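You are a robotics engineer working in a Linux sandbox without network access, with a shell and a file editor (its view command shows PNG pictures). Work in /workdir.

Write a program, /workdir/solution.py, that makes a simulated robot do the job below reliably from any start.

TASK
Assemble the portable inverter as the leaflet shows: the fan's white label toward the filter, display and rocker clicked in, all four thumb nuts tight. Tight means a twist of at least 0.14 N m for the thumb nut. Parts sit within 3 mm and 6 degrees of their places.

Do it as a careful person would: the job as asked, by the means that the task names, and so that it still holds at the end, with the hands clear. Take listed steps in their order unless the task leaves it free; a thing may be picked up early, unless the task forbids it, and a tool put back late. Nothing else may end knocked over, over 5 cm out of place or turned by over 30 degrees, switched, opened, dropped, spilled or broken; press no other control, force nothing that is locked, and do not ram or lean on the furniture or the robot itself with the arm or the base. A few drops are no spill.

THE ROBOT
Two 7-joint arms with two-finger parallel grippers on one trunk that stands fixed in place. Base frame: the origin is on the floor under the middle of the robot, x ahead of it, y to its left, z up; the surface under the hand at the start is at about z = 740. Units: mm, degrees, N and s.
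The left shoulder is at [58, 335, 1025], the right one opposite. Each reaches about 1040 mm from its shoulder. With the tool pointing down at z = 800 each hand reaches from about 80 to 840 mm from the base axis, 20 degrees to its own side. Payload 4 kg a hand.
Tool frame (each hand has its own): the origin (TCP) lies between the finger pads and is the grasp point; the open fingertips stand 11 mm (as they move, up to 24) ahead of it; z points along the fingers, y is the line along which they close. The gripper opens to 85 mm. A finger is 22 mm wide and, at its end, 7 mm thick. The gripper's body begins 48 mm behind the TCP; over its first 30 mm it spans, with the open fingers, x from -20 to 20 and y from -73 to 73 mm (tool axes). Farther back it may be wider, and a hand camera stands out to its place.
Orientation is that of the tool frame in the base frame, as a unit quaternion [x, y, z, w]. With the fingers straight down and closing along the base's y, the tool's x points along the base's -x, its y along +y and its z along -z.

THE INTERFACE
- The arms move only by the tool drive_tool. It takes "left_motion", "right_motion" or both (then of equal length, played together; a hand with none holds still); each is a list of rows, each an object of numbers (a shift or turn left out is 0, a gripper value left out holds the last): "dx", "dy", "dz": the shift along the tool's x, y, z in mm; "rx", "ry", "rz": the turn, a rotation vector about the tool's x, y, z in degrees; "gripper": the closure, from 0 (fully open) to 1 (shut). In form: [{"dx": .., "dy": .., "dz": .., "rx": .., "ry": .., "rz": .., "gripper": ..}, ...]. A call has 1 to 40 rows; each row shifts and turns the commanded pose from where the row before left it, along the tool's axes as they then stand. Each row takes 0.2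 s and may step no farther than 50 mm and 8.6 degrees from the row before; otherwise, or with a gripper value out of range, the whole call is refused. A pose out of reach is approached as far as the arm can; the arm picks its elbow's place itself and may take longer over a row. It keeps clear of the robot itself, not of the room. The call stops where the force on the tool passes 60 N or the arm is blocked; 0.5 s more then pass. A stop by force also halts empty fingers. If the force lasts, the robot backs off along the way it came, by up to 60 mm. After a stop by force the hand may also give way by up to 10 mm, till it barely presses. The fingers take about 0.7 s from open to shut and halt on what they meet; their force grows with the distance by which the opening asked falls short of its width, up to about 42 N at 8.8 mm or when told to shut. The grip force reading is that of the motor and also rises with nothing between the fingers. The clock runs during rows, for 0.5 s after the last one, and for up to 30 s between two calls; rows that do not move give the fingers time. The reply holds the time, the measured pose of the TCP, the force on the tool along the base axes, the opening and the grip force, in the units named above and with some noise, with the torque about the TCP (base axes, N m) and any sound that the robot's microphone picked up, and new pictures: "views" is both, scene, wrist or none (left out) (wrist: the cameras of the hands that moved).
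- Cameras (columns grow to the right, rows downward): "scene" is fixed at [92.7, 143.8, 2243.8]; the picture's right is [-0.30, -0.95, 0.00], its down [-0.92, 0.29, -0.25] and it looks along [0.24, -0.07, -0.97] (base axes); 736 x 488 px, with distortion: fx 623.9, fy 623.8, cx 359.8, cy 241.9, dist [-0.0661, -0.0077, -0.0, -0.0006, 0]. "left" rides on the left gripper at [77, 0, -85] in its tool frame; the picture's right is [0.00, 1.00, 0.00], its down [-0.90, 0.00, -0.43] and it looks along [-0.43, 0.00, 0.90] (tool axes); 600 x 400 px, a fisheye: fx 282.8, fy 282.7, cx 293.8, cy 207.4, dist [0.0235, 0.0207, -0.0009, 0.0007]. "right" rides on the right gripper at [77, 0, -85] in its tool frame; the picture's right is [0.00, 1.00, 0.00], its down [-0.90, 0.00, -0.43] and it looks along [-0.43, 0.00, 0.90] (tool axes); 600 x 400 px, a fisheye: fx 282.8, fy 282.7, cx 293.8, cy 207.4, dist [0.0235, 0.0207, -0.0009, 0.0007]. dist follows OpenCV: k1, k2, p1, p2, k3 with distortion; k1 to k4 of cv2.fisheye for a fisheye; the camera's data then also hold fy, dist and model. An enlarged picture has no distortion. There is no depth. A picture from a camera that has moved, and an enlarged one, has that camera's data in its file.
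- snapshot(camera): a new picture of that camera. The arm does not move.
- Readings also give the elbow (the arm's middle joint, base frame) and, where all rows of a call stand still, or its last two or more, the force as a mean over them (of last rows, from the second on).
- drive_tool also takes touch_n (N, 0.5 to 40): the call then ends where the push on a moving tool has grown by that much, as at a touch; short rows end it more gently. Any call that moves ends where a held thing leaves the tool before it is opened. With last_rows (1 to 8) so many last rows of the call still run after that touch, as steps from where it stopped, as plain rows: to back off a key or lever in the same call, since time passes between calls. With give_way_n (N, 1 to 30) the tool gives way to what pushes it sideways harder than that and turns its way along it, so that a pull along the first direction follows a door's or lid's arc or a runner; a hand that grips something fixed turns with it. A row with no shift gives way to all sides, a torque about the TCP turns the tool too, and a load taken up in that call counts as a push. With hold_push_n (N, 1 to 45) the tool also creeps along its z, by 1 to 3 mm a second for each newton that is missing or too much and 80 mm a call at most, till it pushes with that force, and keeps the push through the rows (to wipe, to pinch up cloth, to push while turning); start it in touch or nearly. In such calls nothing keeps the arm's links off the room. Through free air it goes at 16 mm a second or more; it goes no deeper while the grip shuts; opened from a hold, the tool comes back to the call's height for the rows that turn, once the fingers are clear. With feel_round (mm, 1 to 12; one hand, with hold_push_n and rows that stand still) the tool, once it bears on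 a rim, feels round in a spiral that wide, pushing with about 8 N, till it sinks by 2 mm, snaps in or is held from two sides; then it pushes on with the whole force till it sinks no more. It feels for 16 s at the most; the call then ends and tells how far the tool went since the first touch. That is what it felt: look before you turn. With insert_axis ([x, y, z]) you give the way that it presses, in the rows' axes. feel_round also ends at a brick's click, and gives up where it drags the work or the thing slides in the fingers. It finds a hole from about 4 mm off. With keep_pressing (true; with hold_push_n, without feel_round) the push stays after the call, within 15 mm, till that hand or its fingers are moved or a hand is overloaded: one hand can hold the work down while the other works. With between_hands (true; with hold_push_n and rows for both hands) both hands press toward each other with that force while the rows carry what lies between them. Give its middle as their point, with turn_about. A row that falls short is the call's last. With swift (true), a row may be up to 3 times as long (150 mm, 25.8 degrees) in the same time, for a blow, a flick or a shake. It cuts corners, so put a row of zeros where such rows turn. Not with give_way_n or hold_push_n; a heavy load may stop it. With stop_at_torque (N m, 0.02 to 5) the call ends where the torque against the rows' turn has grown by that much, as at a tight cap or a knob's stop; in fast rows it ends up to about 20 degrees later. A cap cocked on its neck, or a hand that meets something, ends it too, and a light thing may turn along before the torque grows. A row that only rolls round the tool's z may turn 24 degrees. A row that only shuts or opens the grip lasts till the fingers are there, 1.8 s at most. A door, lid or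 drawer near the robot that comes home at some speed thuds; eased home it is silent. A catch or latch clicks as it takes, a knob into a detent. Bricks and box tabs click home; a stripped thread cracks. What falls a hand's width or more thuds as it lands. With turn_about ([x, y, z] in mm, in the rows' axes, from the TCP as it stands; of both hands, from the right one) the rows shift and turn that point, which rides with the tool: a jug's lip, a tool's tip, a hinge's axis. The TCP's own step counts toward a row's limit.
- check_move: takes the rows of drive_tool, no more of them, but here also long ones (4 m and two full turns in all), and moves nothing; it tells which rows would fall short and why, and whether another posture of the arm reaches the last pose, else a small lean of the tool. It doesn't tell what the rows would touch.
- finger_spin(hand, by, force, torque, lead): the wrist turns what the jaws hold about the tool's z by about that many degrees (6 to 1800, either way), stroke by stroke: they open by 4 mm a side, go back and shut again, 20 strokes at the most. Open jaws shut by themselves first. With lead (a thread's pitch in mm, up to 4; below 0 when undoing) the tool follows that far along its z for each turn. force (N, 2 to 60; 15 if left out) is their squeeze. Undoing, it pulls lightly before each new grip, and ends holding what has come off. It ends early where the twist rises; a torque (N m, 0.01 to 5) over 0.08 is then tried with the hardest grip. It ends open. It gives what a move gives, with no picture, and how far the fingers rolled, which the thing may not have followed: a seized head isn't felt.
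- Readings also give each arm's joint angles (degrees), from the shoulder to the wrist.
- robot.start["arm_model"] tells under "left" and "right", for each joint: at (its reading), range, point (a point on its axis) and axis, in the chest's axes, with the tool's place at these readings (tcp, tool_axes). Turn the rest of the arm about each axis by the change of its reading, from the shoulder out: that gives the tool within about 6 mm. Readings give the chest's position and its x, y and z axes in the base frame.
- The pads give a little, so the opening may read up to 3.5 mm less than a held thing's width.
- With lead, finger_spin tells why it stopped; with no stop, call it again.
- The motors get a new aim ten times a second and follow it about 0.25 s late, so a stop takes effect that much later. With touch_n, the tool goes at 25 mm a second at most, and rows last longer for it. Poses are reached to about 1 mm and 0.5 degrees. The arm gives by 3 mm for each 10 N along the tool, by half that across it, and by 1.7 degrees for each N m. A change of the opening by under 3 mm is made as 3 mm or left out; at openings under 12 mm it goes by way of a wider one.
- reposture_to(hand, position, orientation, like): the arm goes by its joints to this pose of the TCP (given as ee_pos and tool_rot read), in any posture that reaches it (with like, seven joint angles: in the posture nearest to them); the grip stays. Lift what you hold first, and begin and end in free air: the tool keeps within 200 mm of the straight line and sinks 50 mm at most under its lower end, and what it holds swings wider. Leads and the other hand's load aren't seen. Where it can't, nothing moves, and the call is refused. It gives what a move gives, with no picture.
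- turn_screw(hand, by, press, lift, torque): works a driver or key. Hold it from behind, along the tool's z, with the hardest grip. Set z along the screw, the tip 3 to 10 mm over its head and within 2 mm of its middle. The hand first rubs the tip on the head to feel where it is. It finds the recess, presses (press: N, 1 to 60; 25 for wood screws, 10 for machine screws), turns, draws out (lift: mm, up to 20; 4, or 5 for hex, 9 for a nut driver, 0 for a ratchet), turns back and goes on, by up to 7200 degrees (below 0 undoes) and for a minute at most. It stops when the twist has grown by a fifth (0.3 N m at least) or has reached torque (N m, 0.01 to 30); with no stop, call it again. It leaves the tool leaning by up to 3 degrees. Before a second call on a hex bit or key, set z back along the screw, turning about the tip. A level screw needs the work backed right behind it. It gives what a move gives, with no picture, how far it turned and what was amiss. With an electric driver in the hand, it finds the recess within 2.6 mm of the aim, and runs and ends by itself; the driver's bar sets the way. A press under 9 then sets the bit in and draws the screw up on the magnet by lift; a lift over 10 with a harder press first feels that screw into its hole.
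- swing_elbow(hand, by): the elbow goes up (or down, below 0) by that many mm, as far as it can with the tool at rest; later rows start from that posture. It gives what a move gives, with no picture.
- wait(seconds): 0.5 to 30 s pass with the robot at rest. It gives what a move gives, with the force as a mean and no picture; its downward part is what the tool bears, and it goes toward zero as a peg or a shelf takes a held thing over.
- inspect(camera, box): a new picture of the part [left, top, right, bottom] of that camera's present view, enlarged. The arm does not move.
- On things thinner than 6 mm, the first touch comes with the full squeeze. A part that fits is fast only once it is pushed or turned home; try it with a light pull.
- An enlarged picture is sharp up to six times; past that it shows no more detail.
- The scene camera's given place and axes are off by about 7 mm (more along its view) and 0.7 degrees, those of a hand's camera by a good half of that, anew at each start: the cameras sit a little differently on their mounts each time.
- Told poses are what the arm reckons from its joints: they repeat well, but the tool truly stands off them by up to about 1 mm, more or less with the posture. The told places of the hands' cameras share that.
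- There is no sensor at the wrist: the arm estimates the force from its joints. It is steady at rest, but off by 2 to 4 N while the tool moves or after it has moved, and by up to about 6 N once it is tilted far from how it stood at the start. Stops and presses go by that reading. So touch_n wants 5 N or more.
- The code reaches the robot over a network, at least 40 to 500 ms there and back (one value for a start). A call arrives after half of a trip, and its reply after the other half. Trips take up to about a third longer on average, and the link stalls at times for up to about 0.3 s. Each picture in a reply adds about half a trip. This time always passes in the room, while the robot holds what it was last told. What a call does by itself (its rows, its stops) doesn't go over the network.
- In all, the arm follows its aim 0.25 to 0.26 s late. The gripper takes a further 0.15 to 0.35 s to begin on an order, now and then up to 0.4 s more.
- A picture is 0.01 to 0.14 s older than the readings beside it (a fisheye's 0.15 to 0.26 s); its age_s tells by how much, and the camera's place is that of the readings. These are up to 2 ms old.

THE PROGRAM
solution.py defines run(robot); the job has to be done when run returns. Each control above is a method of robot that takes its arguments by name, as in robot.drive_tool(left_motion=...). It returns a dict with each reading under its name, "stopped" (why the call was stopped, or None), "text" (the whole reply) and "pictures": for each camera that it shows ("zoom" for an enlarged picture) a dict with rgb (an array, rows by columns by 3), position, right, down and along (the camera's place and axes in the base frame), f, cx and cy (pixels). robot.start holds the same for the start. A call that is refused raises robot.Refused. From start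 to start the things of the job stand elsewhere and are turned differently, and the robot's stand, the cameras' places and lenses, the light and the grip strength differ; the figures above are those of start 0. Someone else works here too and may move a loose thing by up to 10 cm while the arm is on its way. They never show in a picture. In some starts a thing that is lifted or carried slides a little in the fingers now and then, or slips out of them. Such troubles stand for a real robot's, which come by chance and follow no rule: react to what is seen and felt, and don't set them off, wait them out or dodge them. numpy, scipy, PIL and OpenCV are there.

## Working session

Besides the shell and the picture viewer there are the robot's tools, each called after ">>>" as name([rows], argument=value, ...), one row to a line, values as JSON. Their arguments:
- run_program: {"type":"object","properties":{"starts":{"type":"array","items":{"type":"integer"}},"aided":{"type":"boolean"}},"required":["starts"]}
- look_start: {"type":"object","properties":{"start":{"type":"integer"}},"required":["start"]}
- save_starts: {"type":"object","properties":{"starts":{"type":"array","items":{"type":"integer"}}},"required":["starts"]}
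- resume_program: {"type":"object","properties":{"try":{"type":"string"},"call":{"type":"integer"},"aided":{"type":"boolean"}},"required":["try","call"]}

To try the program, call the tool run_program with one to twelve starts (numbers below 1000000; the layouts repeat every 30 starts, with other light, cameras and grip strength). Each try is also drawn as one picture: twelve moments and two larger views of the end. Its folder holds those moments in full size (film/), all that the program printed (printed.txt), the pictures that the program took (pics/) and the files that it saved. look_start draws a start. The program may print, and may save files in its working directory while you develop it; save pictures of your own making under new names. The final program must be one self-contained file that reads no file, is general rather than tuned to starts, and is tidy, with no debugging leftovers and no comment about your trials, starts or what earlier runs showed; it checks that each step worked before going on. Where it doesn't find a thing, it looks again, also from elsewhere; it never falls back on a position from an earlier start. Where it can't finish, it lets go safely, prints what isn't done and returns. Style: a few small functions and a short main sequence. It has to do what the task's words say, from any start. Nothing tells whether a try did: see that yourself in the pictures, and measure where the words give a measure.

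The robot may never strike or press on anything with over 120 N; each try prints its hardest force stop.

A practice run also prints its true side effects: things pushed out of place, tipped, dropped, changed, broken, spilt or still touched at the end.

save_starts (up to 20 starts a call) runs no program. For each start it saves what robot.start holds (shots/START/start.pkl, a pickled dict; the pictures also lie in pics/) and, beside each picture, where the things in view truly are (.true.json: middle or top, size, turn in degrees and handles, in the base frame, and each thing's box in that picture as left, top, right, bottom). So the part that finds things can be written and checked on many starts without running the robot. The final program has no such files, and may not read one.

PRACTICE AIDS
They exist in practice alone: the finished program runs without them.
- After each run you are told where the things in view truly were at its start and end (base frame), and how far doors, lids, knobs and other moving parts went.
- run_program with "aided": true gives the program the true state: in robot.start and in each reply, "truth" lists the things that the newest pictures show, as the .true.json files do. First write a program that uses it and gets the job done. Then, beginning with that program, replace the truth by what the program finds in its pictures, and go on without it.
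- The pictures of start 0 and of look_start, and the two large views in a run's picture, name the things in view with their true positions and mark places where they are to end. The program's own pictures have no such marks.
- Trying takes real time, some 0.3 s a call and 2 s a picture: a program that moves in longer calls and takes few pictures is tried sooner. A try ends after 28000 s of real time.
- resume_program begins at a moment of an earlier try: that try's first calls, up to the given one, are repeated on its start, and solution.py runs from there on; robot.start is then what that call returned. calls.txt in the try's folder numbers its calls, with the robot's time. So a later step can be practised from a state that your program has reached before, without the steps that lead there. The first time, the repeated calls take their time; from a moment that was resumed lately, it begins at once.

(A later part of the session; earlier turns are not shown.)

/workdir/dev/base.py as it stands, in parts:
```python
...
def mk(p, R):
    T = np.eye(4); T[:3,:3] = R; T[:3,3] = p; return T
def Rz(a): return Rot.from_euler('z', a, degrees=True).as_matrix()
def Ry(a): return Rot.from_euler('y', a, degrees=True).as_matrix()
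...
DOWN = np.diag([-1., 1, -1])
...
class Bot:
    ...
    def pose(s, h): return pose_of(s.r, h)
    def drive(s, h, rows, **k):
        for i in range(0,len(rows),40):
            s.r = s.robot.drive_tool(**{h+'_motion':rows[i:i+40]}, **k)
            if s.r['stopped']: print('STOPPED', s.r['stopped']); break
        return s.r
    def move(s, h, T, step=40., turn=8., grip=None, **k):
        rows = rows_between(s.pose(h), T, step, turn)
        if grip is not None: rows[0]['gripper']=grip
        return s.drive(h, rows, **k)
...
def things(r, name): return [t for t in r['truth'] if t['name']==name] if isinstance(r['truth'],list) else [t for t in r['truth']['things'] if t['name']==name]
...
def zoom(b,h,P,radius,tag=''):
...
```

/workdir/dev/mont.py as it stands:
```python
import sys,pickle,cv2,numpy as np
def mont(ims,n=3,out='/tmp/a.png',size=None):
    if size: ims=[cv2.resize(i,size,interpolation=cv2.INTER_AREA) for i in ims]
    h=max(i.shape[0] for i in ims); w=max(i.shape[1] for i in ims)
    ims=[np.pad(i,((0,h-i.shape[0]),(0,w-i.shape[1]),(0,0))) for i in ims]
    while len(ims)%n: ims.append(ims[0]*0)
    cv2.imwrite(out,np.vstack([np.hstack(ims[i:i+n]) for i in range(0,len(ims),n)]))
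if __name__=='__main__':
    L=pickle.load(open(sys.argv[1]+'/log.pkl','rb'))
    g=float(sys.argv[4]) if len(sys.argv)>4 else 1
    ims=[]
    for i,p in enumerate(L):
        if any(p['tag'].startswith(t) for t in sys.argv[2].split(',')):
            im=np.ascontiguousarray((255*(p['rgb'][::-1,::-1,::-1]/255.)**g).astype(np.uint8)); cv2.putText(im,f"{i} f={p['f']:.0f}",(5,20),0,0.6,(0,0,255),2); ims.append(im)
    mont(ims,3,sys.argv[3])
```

View /tmp/a.png

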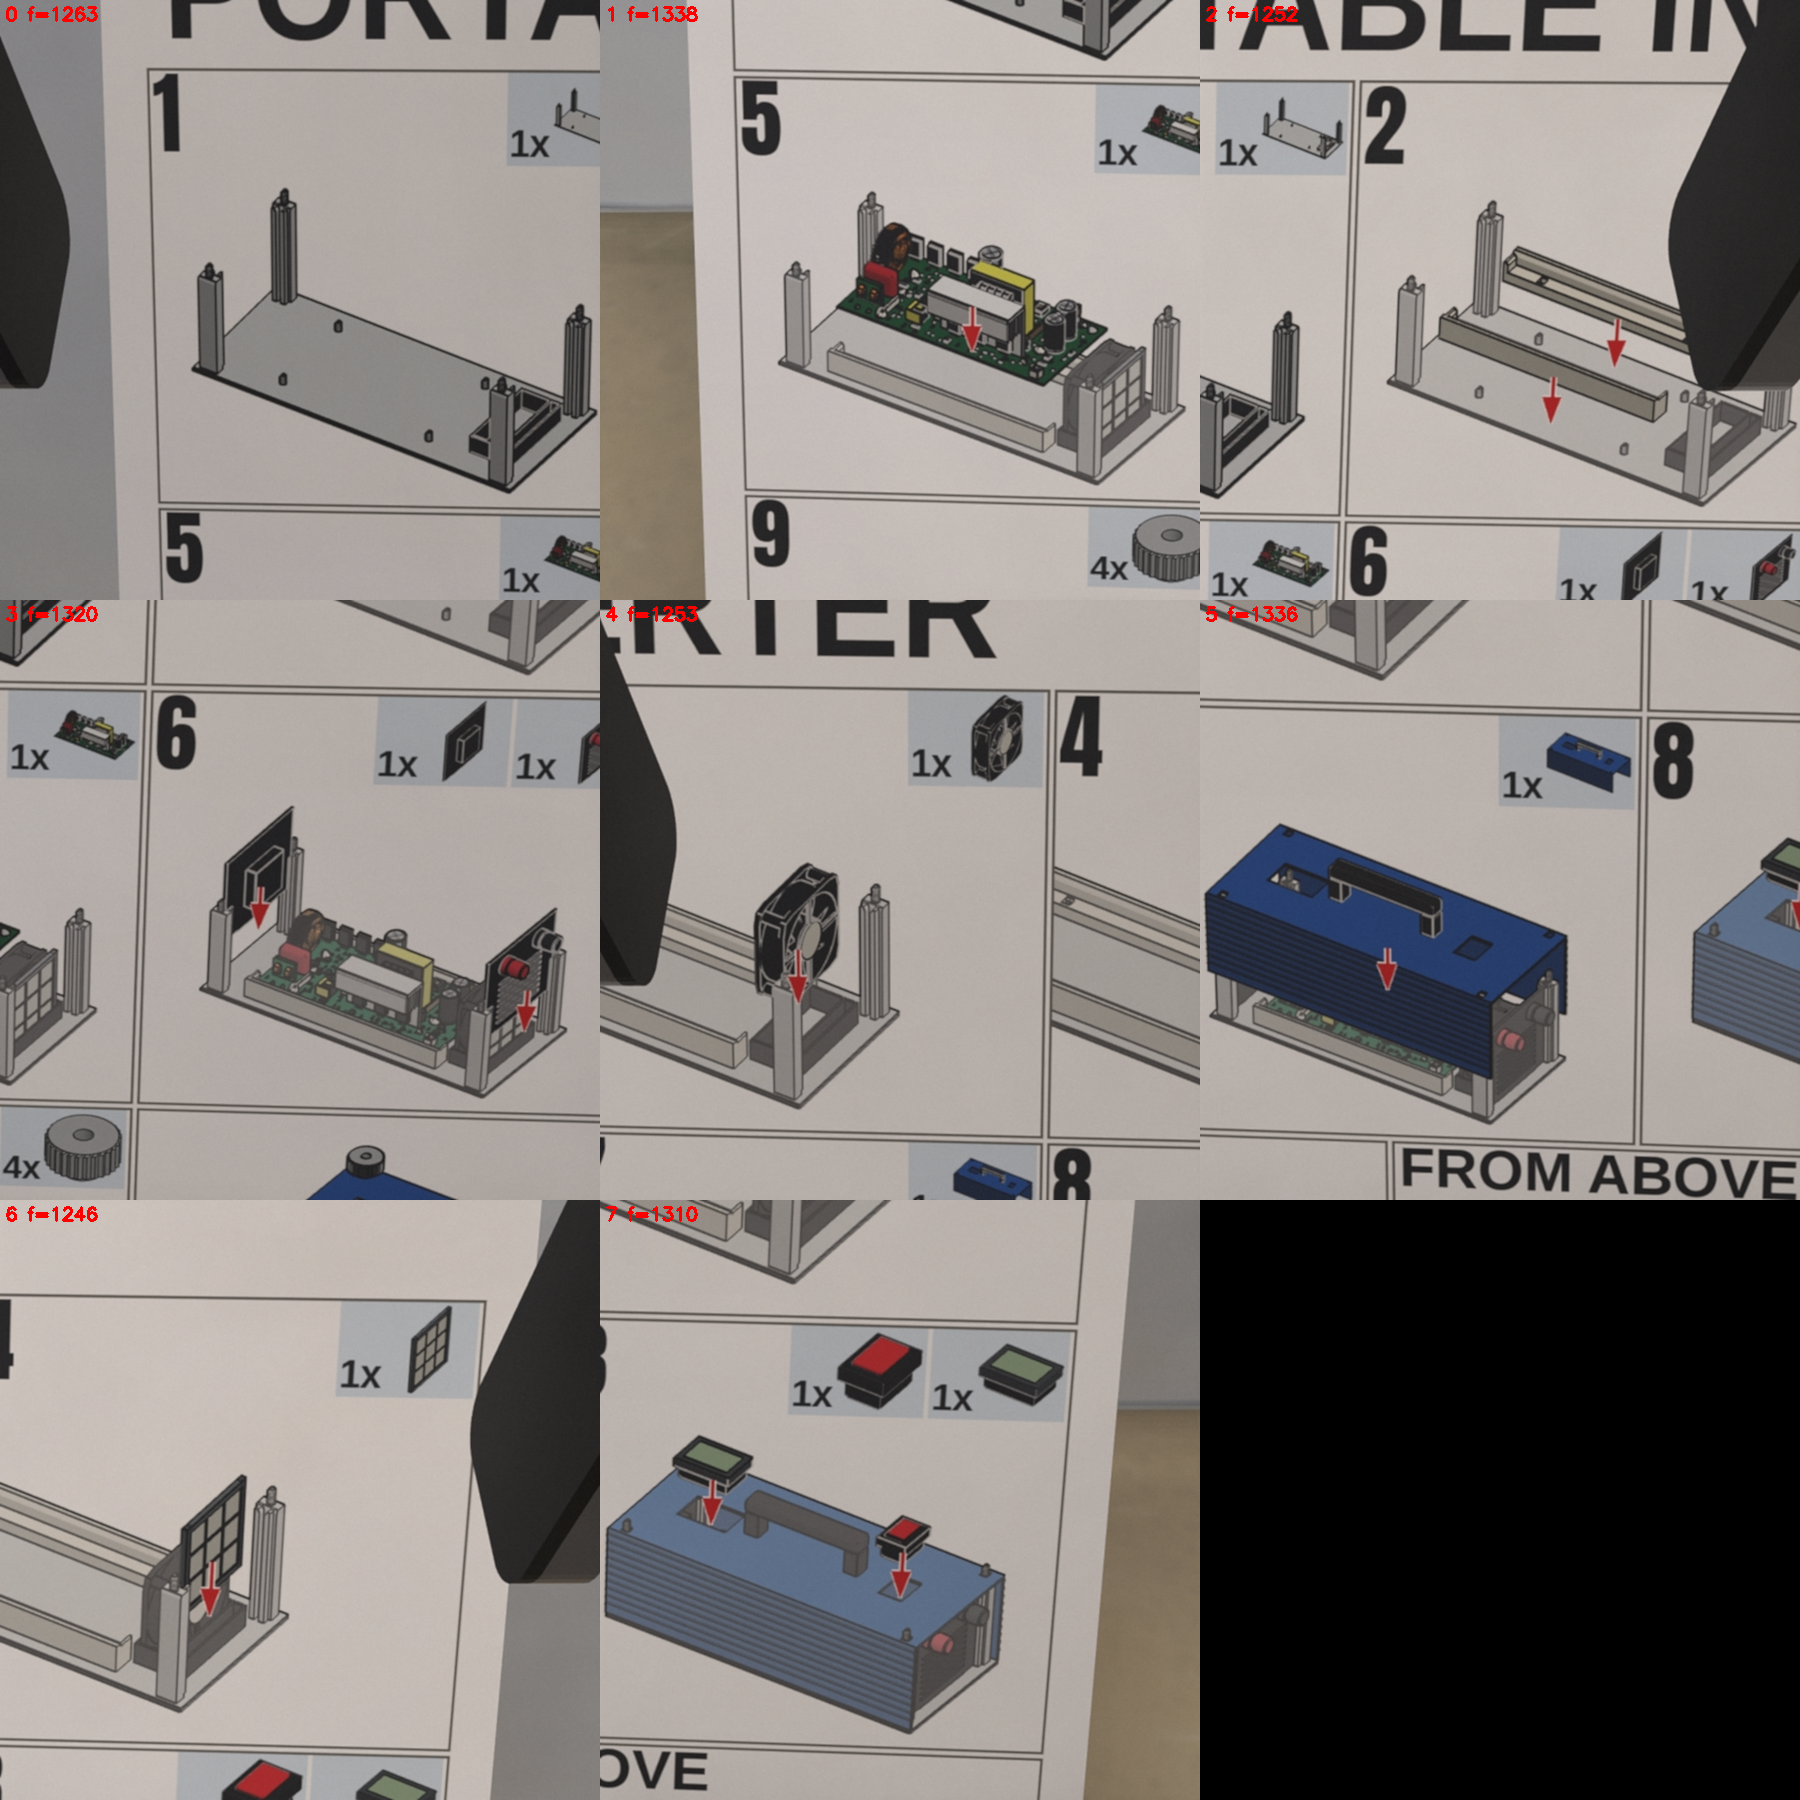

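View /tmp/b.png

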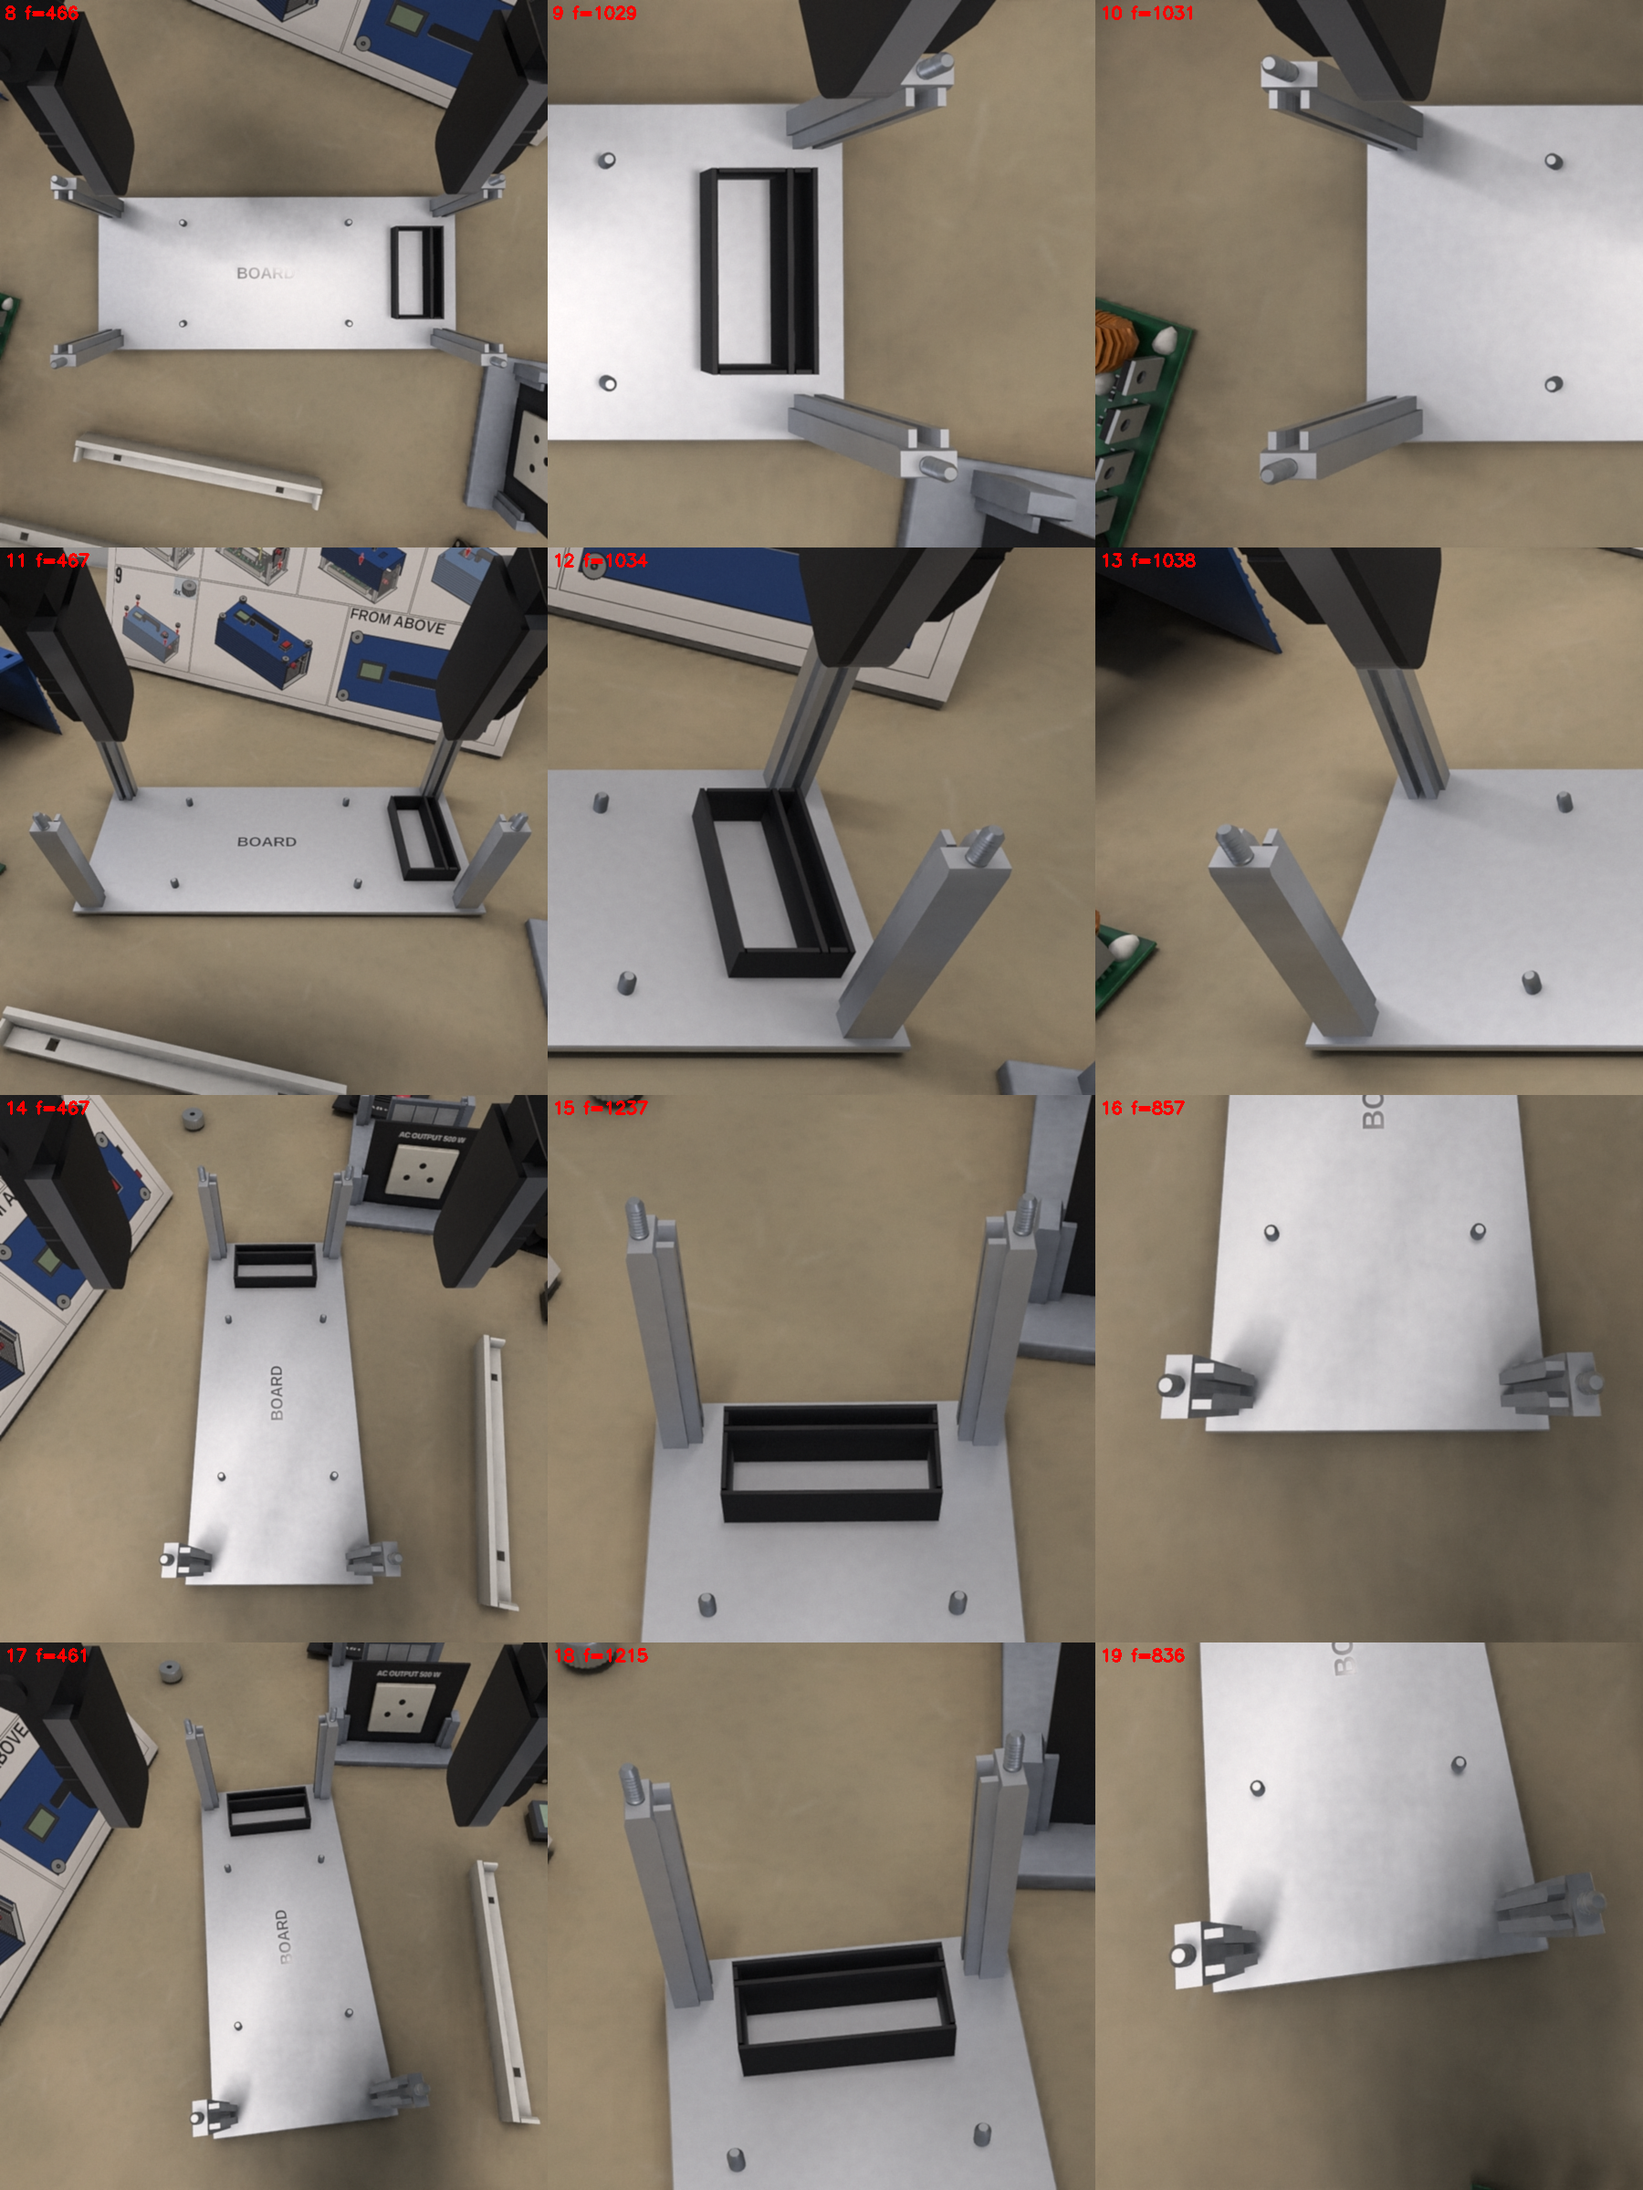

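```bash
cd /workdir; python3 dev/mont.py runs/004_start3 rail,board,cover /tmp/a.png; python3 dev/mont.py runs/004_start3 stand,louv,fan /tmp/b.png 0.6;  python3 dev/mont.py runs/004_start3 display,nut,rocker /tmp/c.png 0.6; python3 -c "
import cv2
a=cv2.imread('/tmp/c.png');cv2.imwrite('/tmp/c.png',cv2.resize(a,None,fx=.66,fy=.66,interpolation=cv2.INTER_AREA))"
```

```text
(no output)
```

View /tmp/a.png

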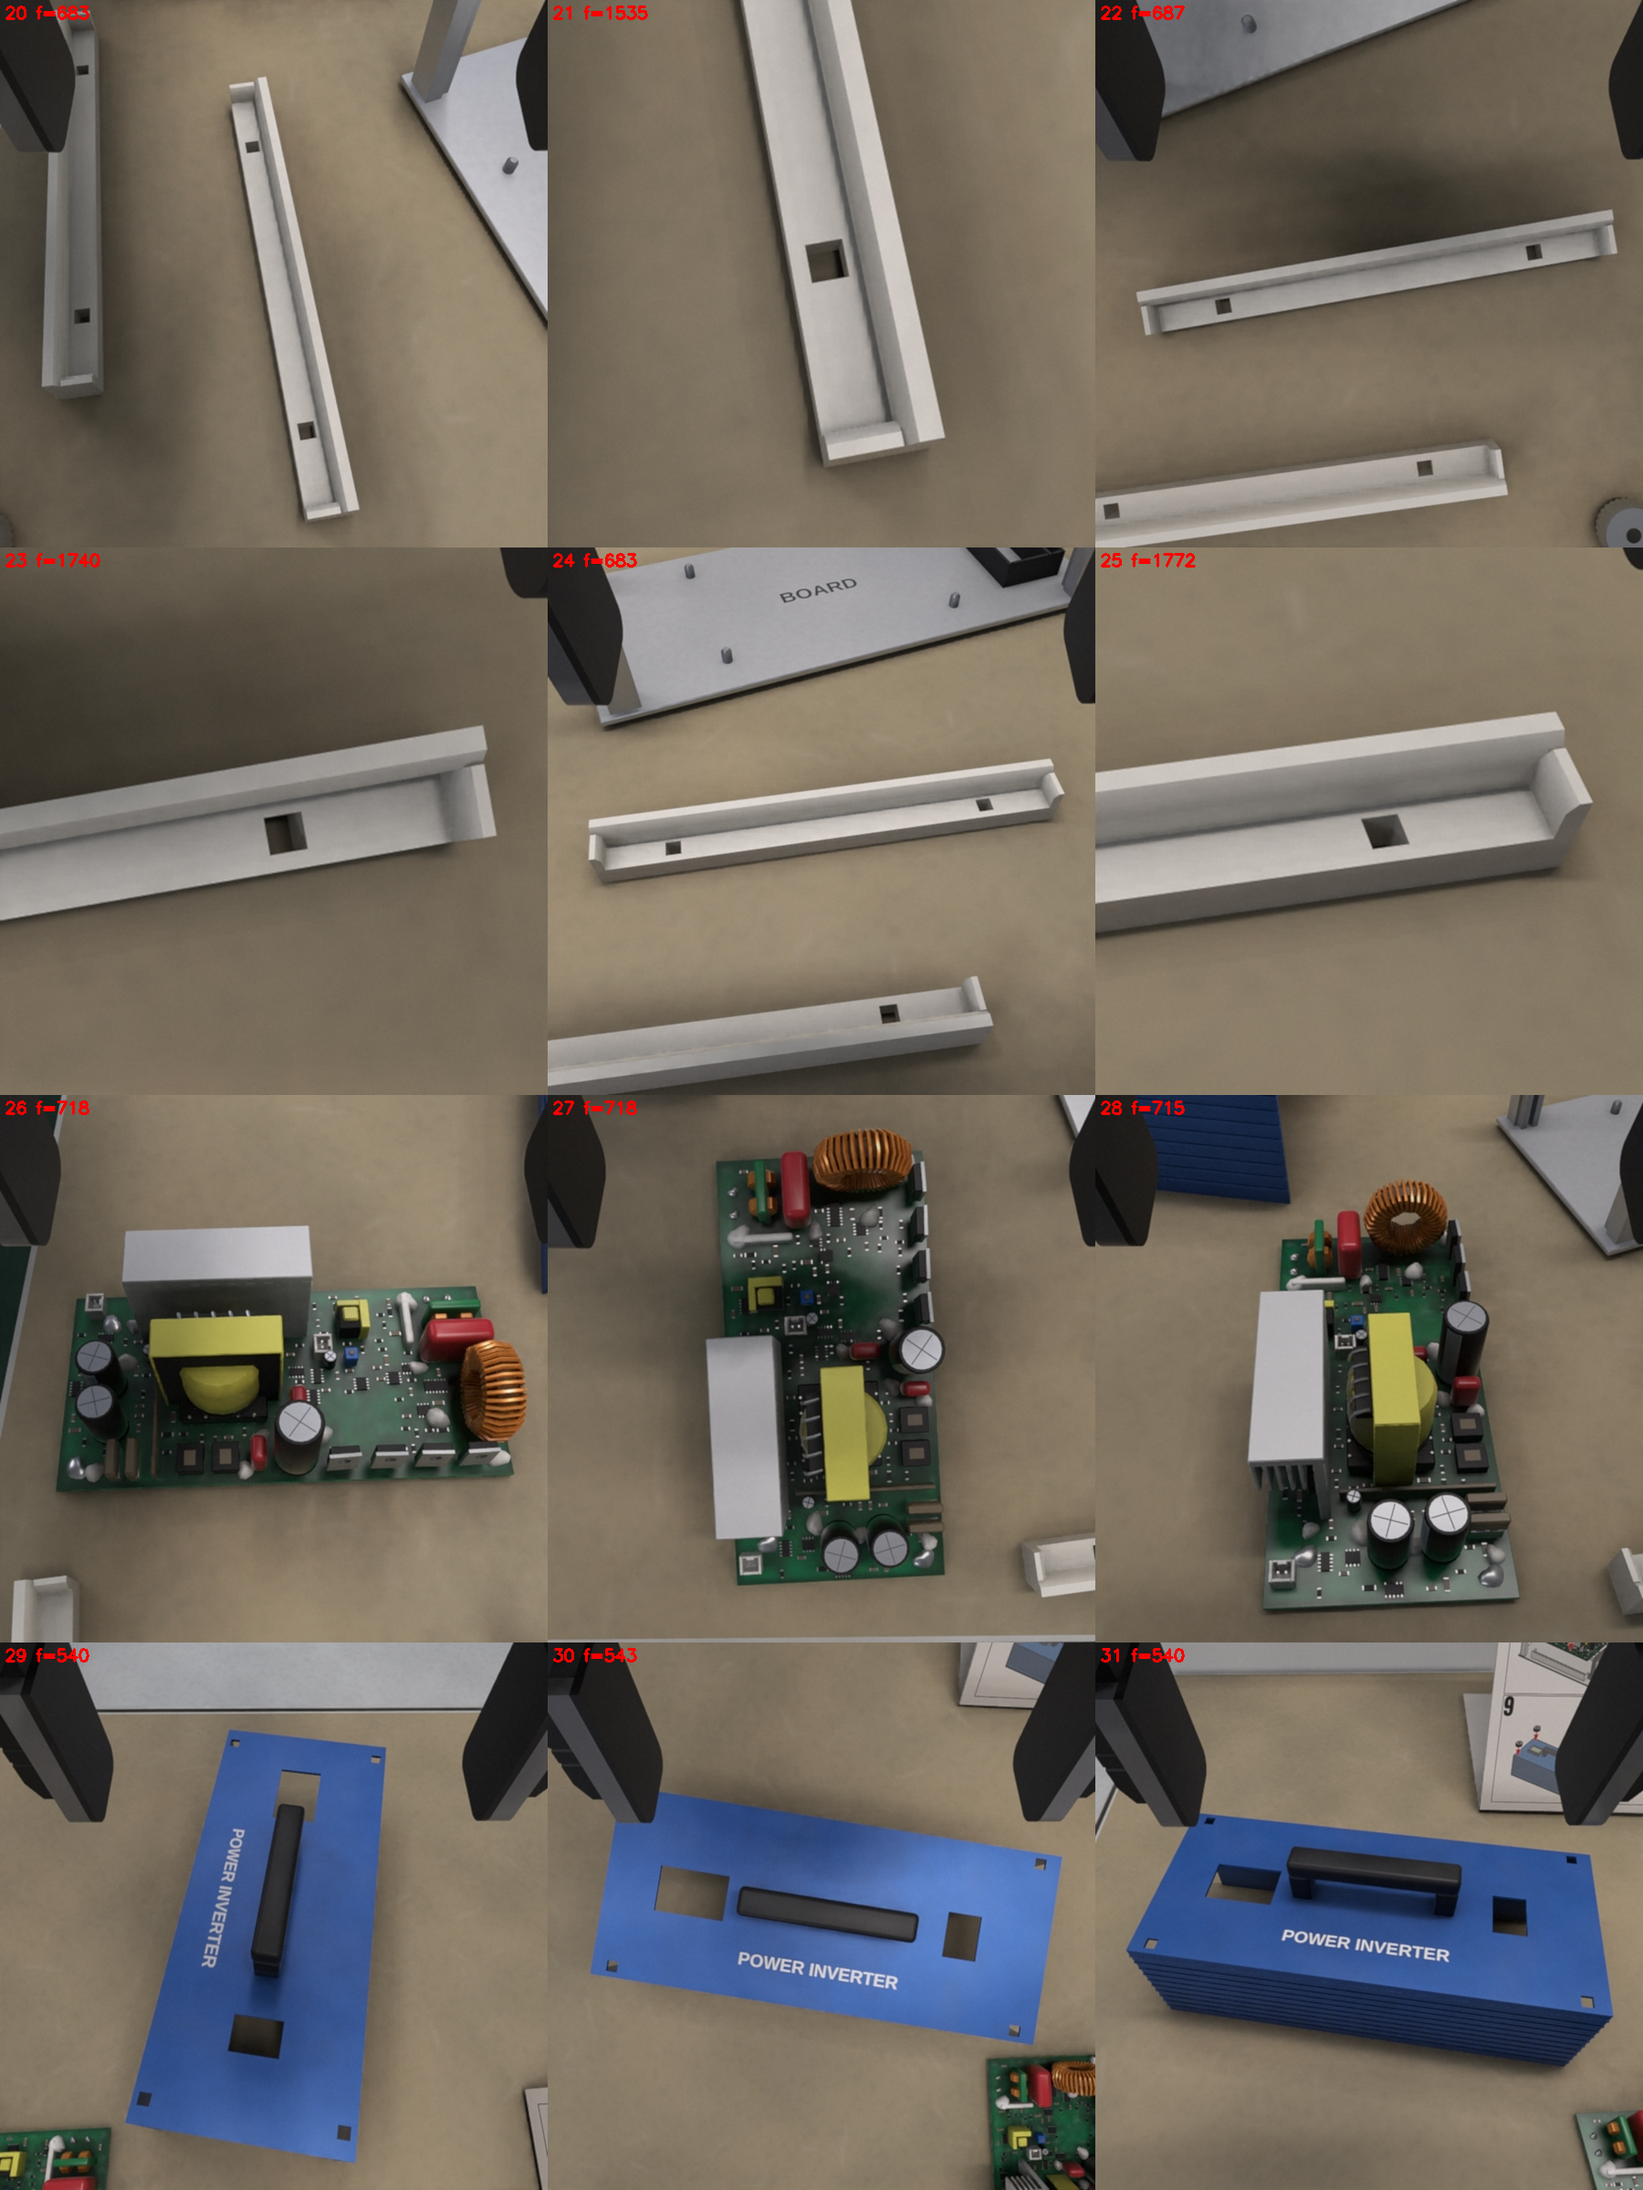

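View /tmp/b.png

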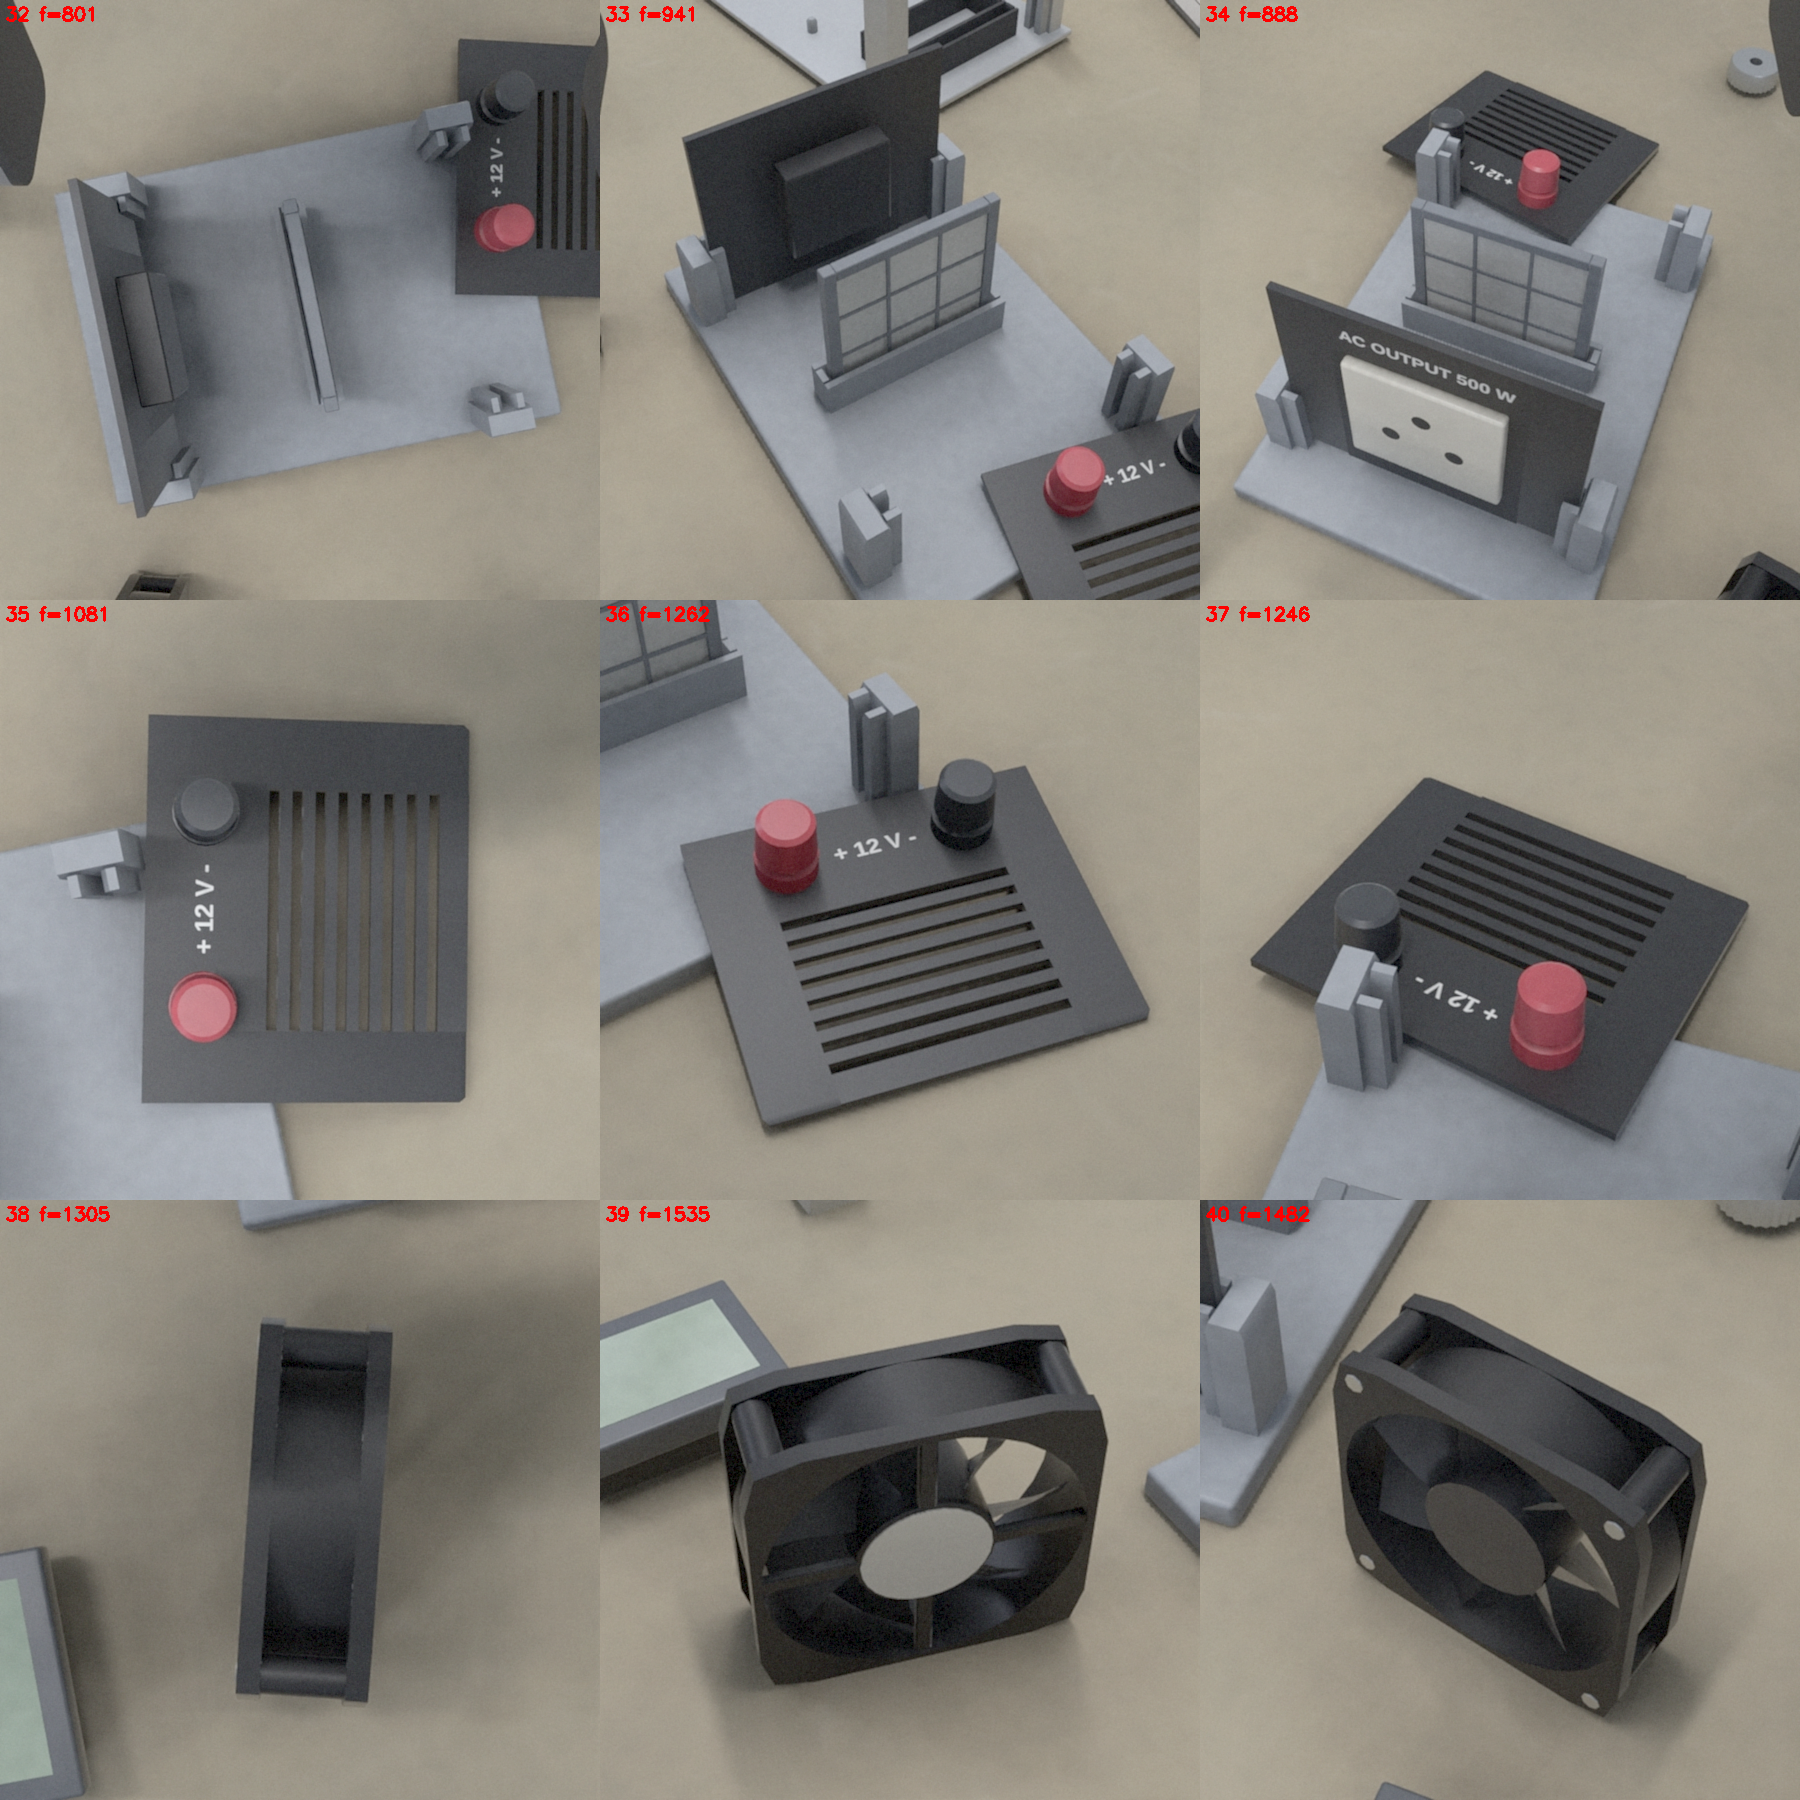

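View /tmp/c.png

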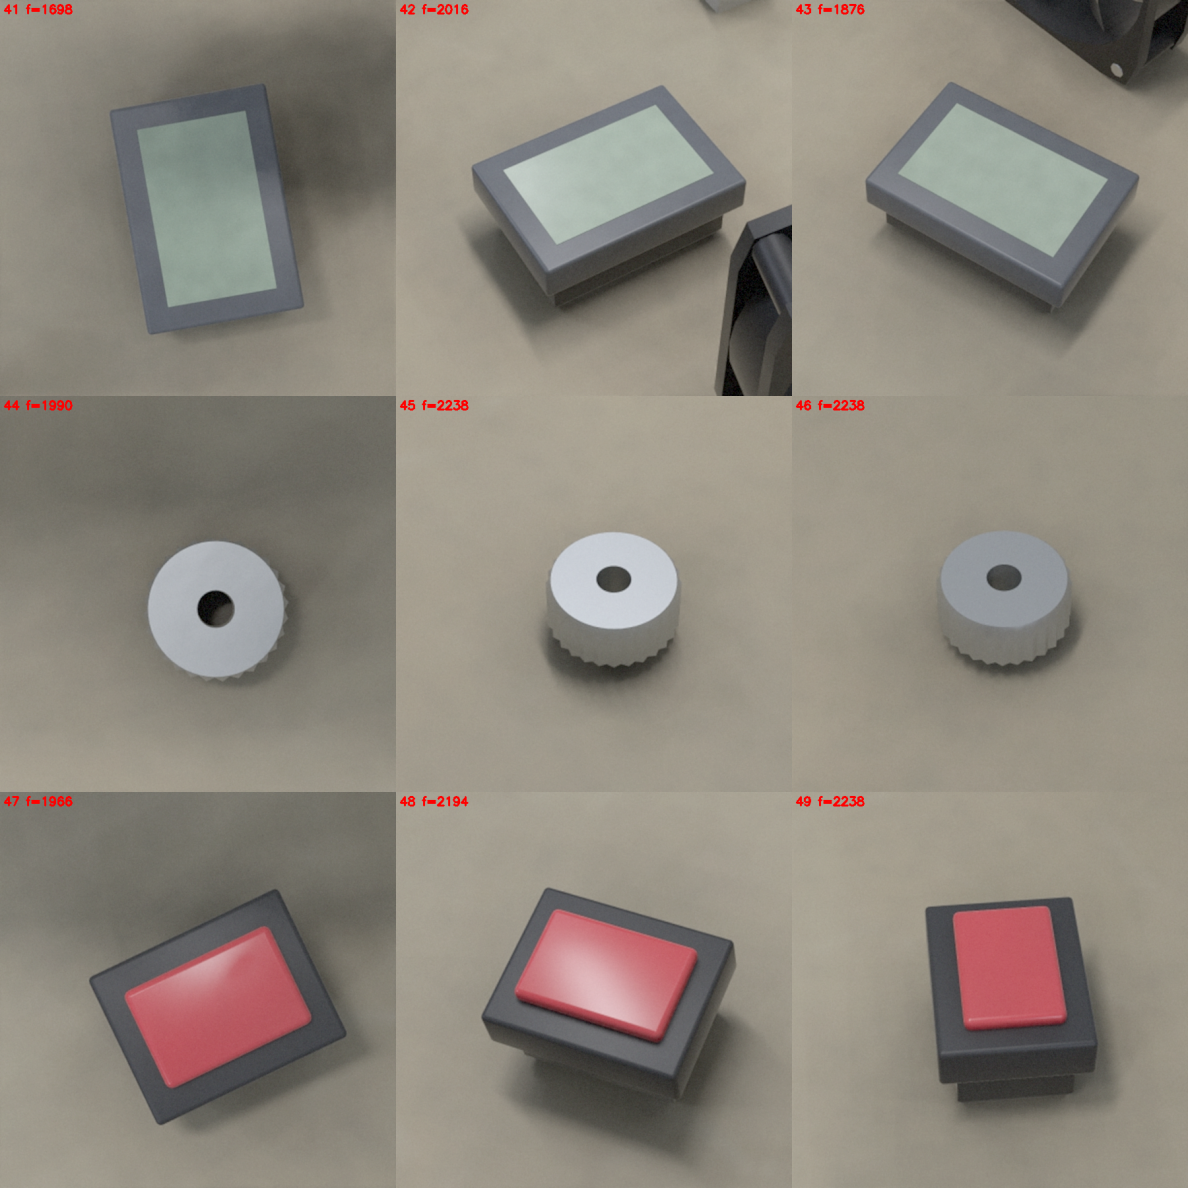

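```bash
cd /workdir
cat > /tmp/reach.py <<'E'
import json,glob,numpy as np
def truth(i):
    T={}
    for f in glob.glob(f'/workdir/shots/{i}/pics/*.true.json'):
        for t in json.load(open(f))['things']: T[(t['name'],tuple(t['centre']))]=t
    return list(T.values())
if __name__=='__main__':
  for i in range(30):
    T=truth(i); c=[t for t in T if t['name']=='inverter chassis'][0]
    a=np.radians(c['yaw']); R=np.array([[np.cos(a),-np.sin(a)],[np.sin(a),np.cos(a)]])
    d=lambda p:(int(np.hypot(p[0]-60,p[1]-330)),int(np.hypot(p[0]-60,p[1]+330)))
    st=[d(c['centre'][:2]+R@[x,y]) for x in(120,-120) for y in (48,-48)]
    far=[(t['name'],d(t['centre'])) for t in T if min(d(t['centre']))>700]
    print(i,st,max(min(s) for s in st),far)
E
python3 /tmp/reach.py; cp /tmp/reach.py dev/reach.py
cat > dev/e1.py <<'E'
def run(robot):
    b=Bot(robot)
    def show(h,t=''): print(t,b.r['time_s'],b.r[h+'_ee_pos'],b.r[h+'_tool_rot'],b.r[h+'_joint angles'],b.r[h+'_elbow'],b.r[h+'_contact_force'],b.r['stopped'])
    def rep(h,T,like):
        t=time.time()
        try: b.r=robot.reposture_to(hand=h,position=T[:3,3].tolist(),orientation=Rot.from_matrix(T[:3,:3]).as_quat().tolist(),like=like)
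        except robot.Refused as e: print('refused',e)
        show(h,'rep %.1f'%(time.time()-t))
    rep('right',mk([450,-330,1050],Rz(30)@DOWN),[0,10,0,90,0,80,-150])
    print(b.r['text'])
    for i in range(3):
        b.drive('right',[{'rz':-20}]*5); show('right','roll')
    b.drive('right',[{'rz':8,'dx':5}]*20); show('right','mixed')
    rep('right',mk([450,-100,1050],Rz(90)@DOWN),[-30,10,0,90,0,80,-120])
    rep('left',mk([450,200,1100],Rz(-90)@DOWN@Ry(-65)),[-30,10,0,90,0,80,0])
    b.r=robot.wait(seconds=0.5)
    zoom(b,'left',[450,-100,1150],170,'hand')
    b.drive('right',[{'rz':-18}]*5+[{'dx':0}]*2); show('right','roll')
    zoom(b,'left',[450,-100,1150],170,'hand')
    zoom(b,'left',[450,-100,1080],70,'hand')
    b.drive('right',[{'rz':-18}]*5+[{'dx':0}]*2); show('right','roll')
    zoom(b,'left',[450,-100,1150],170,'hand')
    b.drive('right',[{'rz':18}]*10+[{'dx':0}]*2); show('right','roll')
    for g in (0,0.25,0.5,0.75,0.9,1):
        b.drive('right',[{'gripper':g}]+[{'dx':0}]*2); show('right','grip'); print(g,b.r['right_opening'],b.r['right_grasp_force'])
        p=zoom(b,'left',[450,-100,1085],80,'hand'); p['other']=b.pose('right'); p['o']=b.r['right_opening']
    zoom(b,'left',[450,-100,1085],80,'x')
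    print(robot.check_move(right_motion=[{'dx':500}]))
    rep('left',mk([450,330,1100],Rz(-30)@DOWN),[0,10,0,90,0,80,150])
    c=things(robot.start,'inverter chassis')[0]; Rc=Rz(c['yaw']); p=np.array(c['centre']); p[2]=740
    P=p+Rc@[-120,48,70]
    R=Rz(c['yaw'])@DOWN
    b.move('right',mk(P+[0,0,60],R),grip=0.4); show('right')
    b.move('right',mk(P,R),step=15); show('right')
    b.drive('right',[{'gripper':1}]); print(b.r['right_opening'])
    for i in range(3):
        b.move('right',mk(P+[25*(i+1),0,0],R),step=5,views='wrist'); show('right'); print(things(b.r,'inverter chassis'))
    b.drive('right',[{'gripper':0.4}])
    b.drive('right',[{'dz':-30}]*4)
E
cat dev/base.py dev/e1.py > solution.py
```

```text
0 [(457, 743), (553, 801), (537, 562), (621, 637)] 621 []
1 [(596, 702), (689, 773), (698, 558), (779, 645)] 689 []
2 [(715, 521), (645, 433), (588, 649), (501, 581)] 588 []
3 [(737, 584), (697, 488), (537, 617), (481, 528)] 584 []
4 [(696, 687), (637, 592), (538, 758), (459, 673)] 687 []
5 [(734, 720), (670, 625), (589, 793), (506, 708)] 720 []
6 [(638, 552), (562, 473), (539, 709), (446, 650)] 552 []
7 [(624, 616), (533, 554), (596, 807), (501, 761)] 616 []
8 [(482, 665), (545, 758), (691, 649), (736, 744)] 736 [('thumb nut', (918, 762))]
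9 [(542, 719), (635, 790), (651, 575), (730, 662)] 662 []
10 [(716, 571), (636, 489), (626, 719), (533, 657)] 626 []
11 [(653, 618), (561, 556), (631, 809), (536, 763)] 631 []
12 [(760, 675), (691, 582), (630, 767), (544, 687)] 675 [('board rail', (786, 805)), ('inverter cover', (750, 1050))]
13 [(684, 709), (598, 631), (629, 864), (533, 801)] 684 [('thumb nut', (714, 803))]
14 [(636, 662), (557, 581), (550, 808), (456, 742)] 636 []
15 [(609, 562), (539, 480), (492, 709), (402, 646)] 562 []
16 [(429, 685), (521, 749), (550, 521), (625, 603)] 603 []
17 [(416, 682), (511, 737), (519, 495), (598, 569)] 569 []
18 [(522, 748), (618, 796), (560, 545), (651, 609)] 618 []
19 [(786, 619), (708, 531), (685, 741), (593, 669)] 685 [('thumb nut', (1058, 784)), ('thumb nut', (887, 723))]
20 [(627, 650), (541, 577), (571, 819), (475, 762)] 627 []
21 [(732, 620), (637, 562), (736, 817), (642, 774)] 736 [('louvred end plate', (938, 713))]
22 [(760, 812), (684, 719), (650, 900), (559, 818)] 760 [('power rocker', (821, 779))]
23 [(760, 730), (676, 644), (683, 859), (588, 788)] 730 [('thumb nut', (865, 752)), ('thumb nut', (940, 738))]
24 [(613, 589), (536, 511), (519, 746), (425, 686)] 589 []
25 [(698, 556), (637, 464), (545, 659), (464, 583)] 556 []
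26 [(694, 713), (603, 640), (663, 882), (567, 825)] 694 [('board rail', (755, 809))]
27 [(507, 683), (601, 747), (610, 517), (690, 598)] 601 []
28 [(595, 543), (521, 466), (490, 705), (397, 648)] 543 []
29 [(661, 652), (592, 562), (536, 766), (448, 691)] 652 []
```

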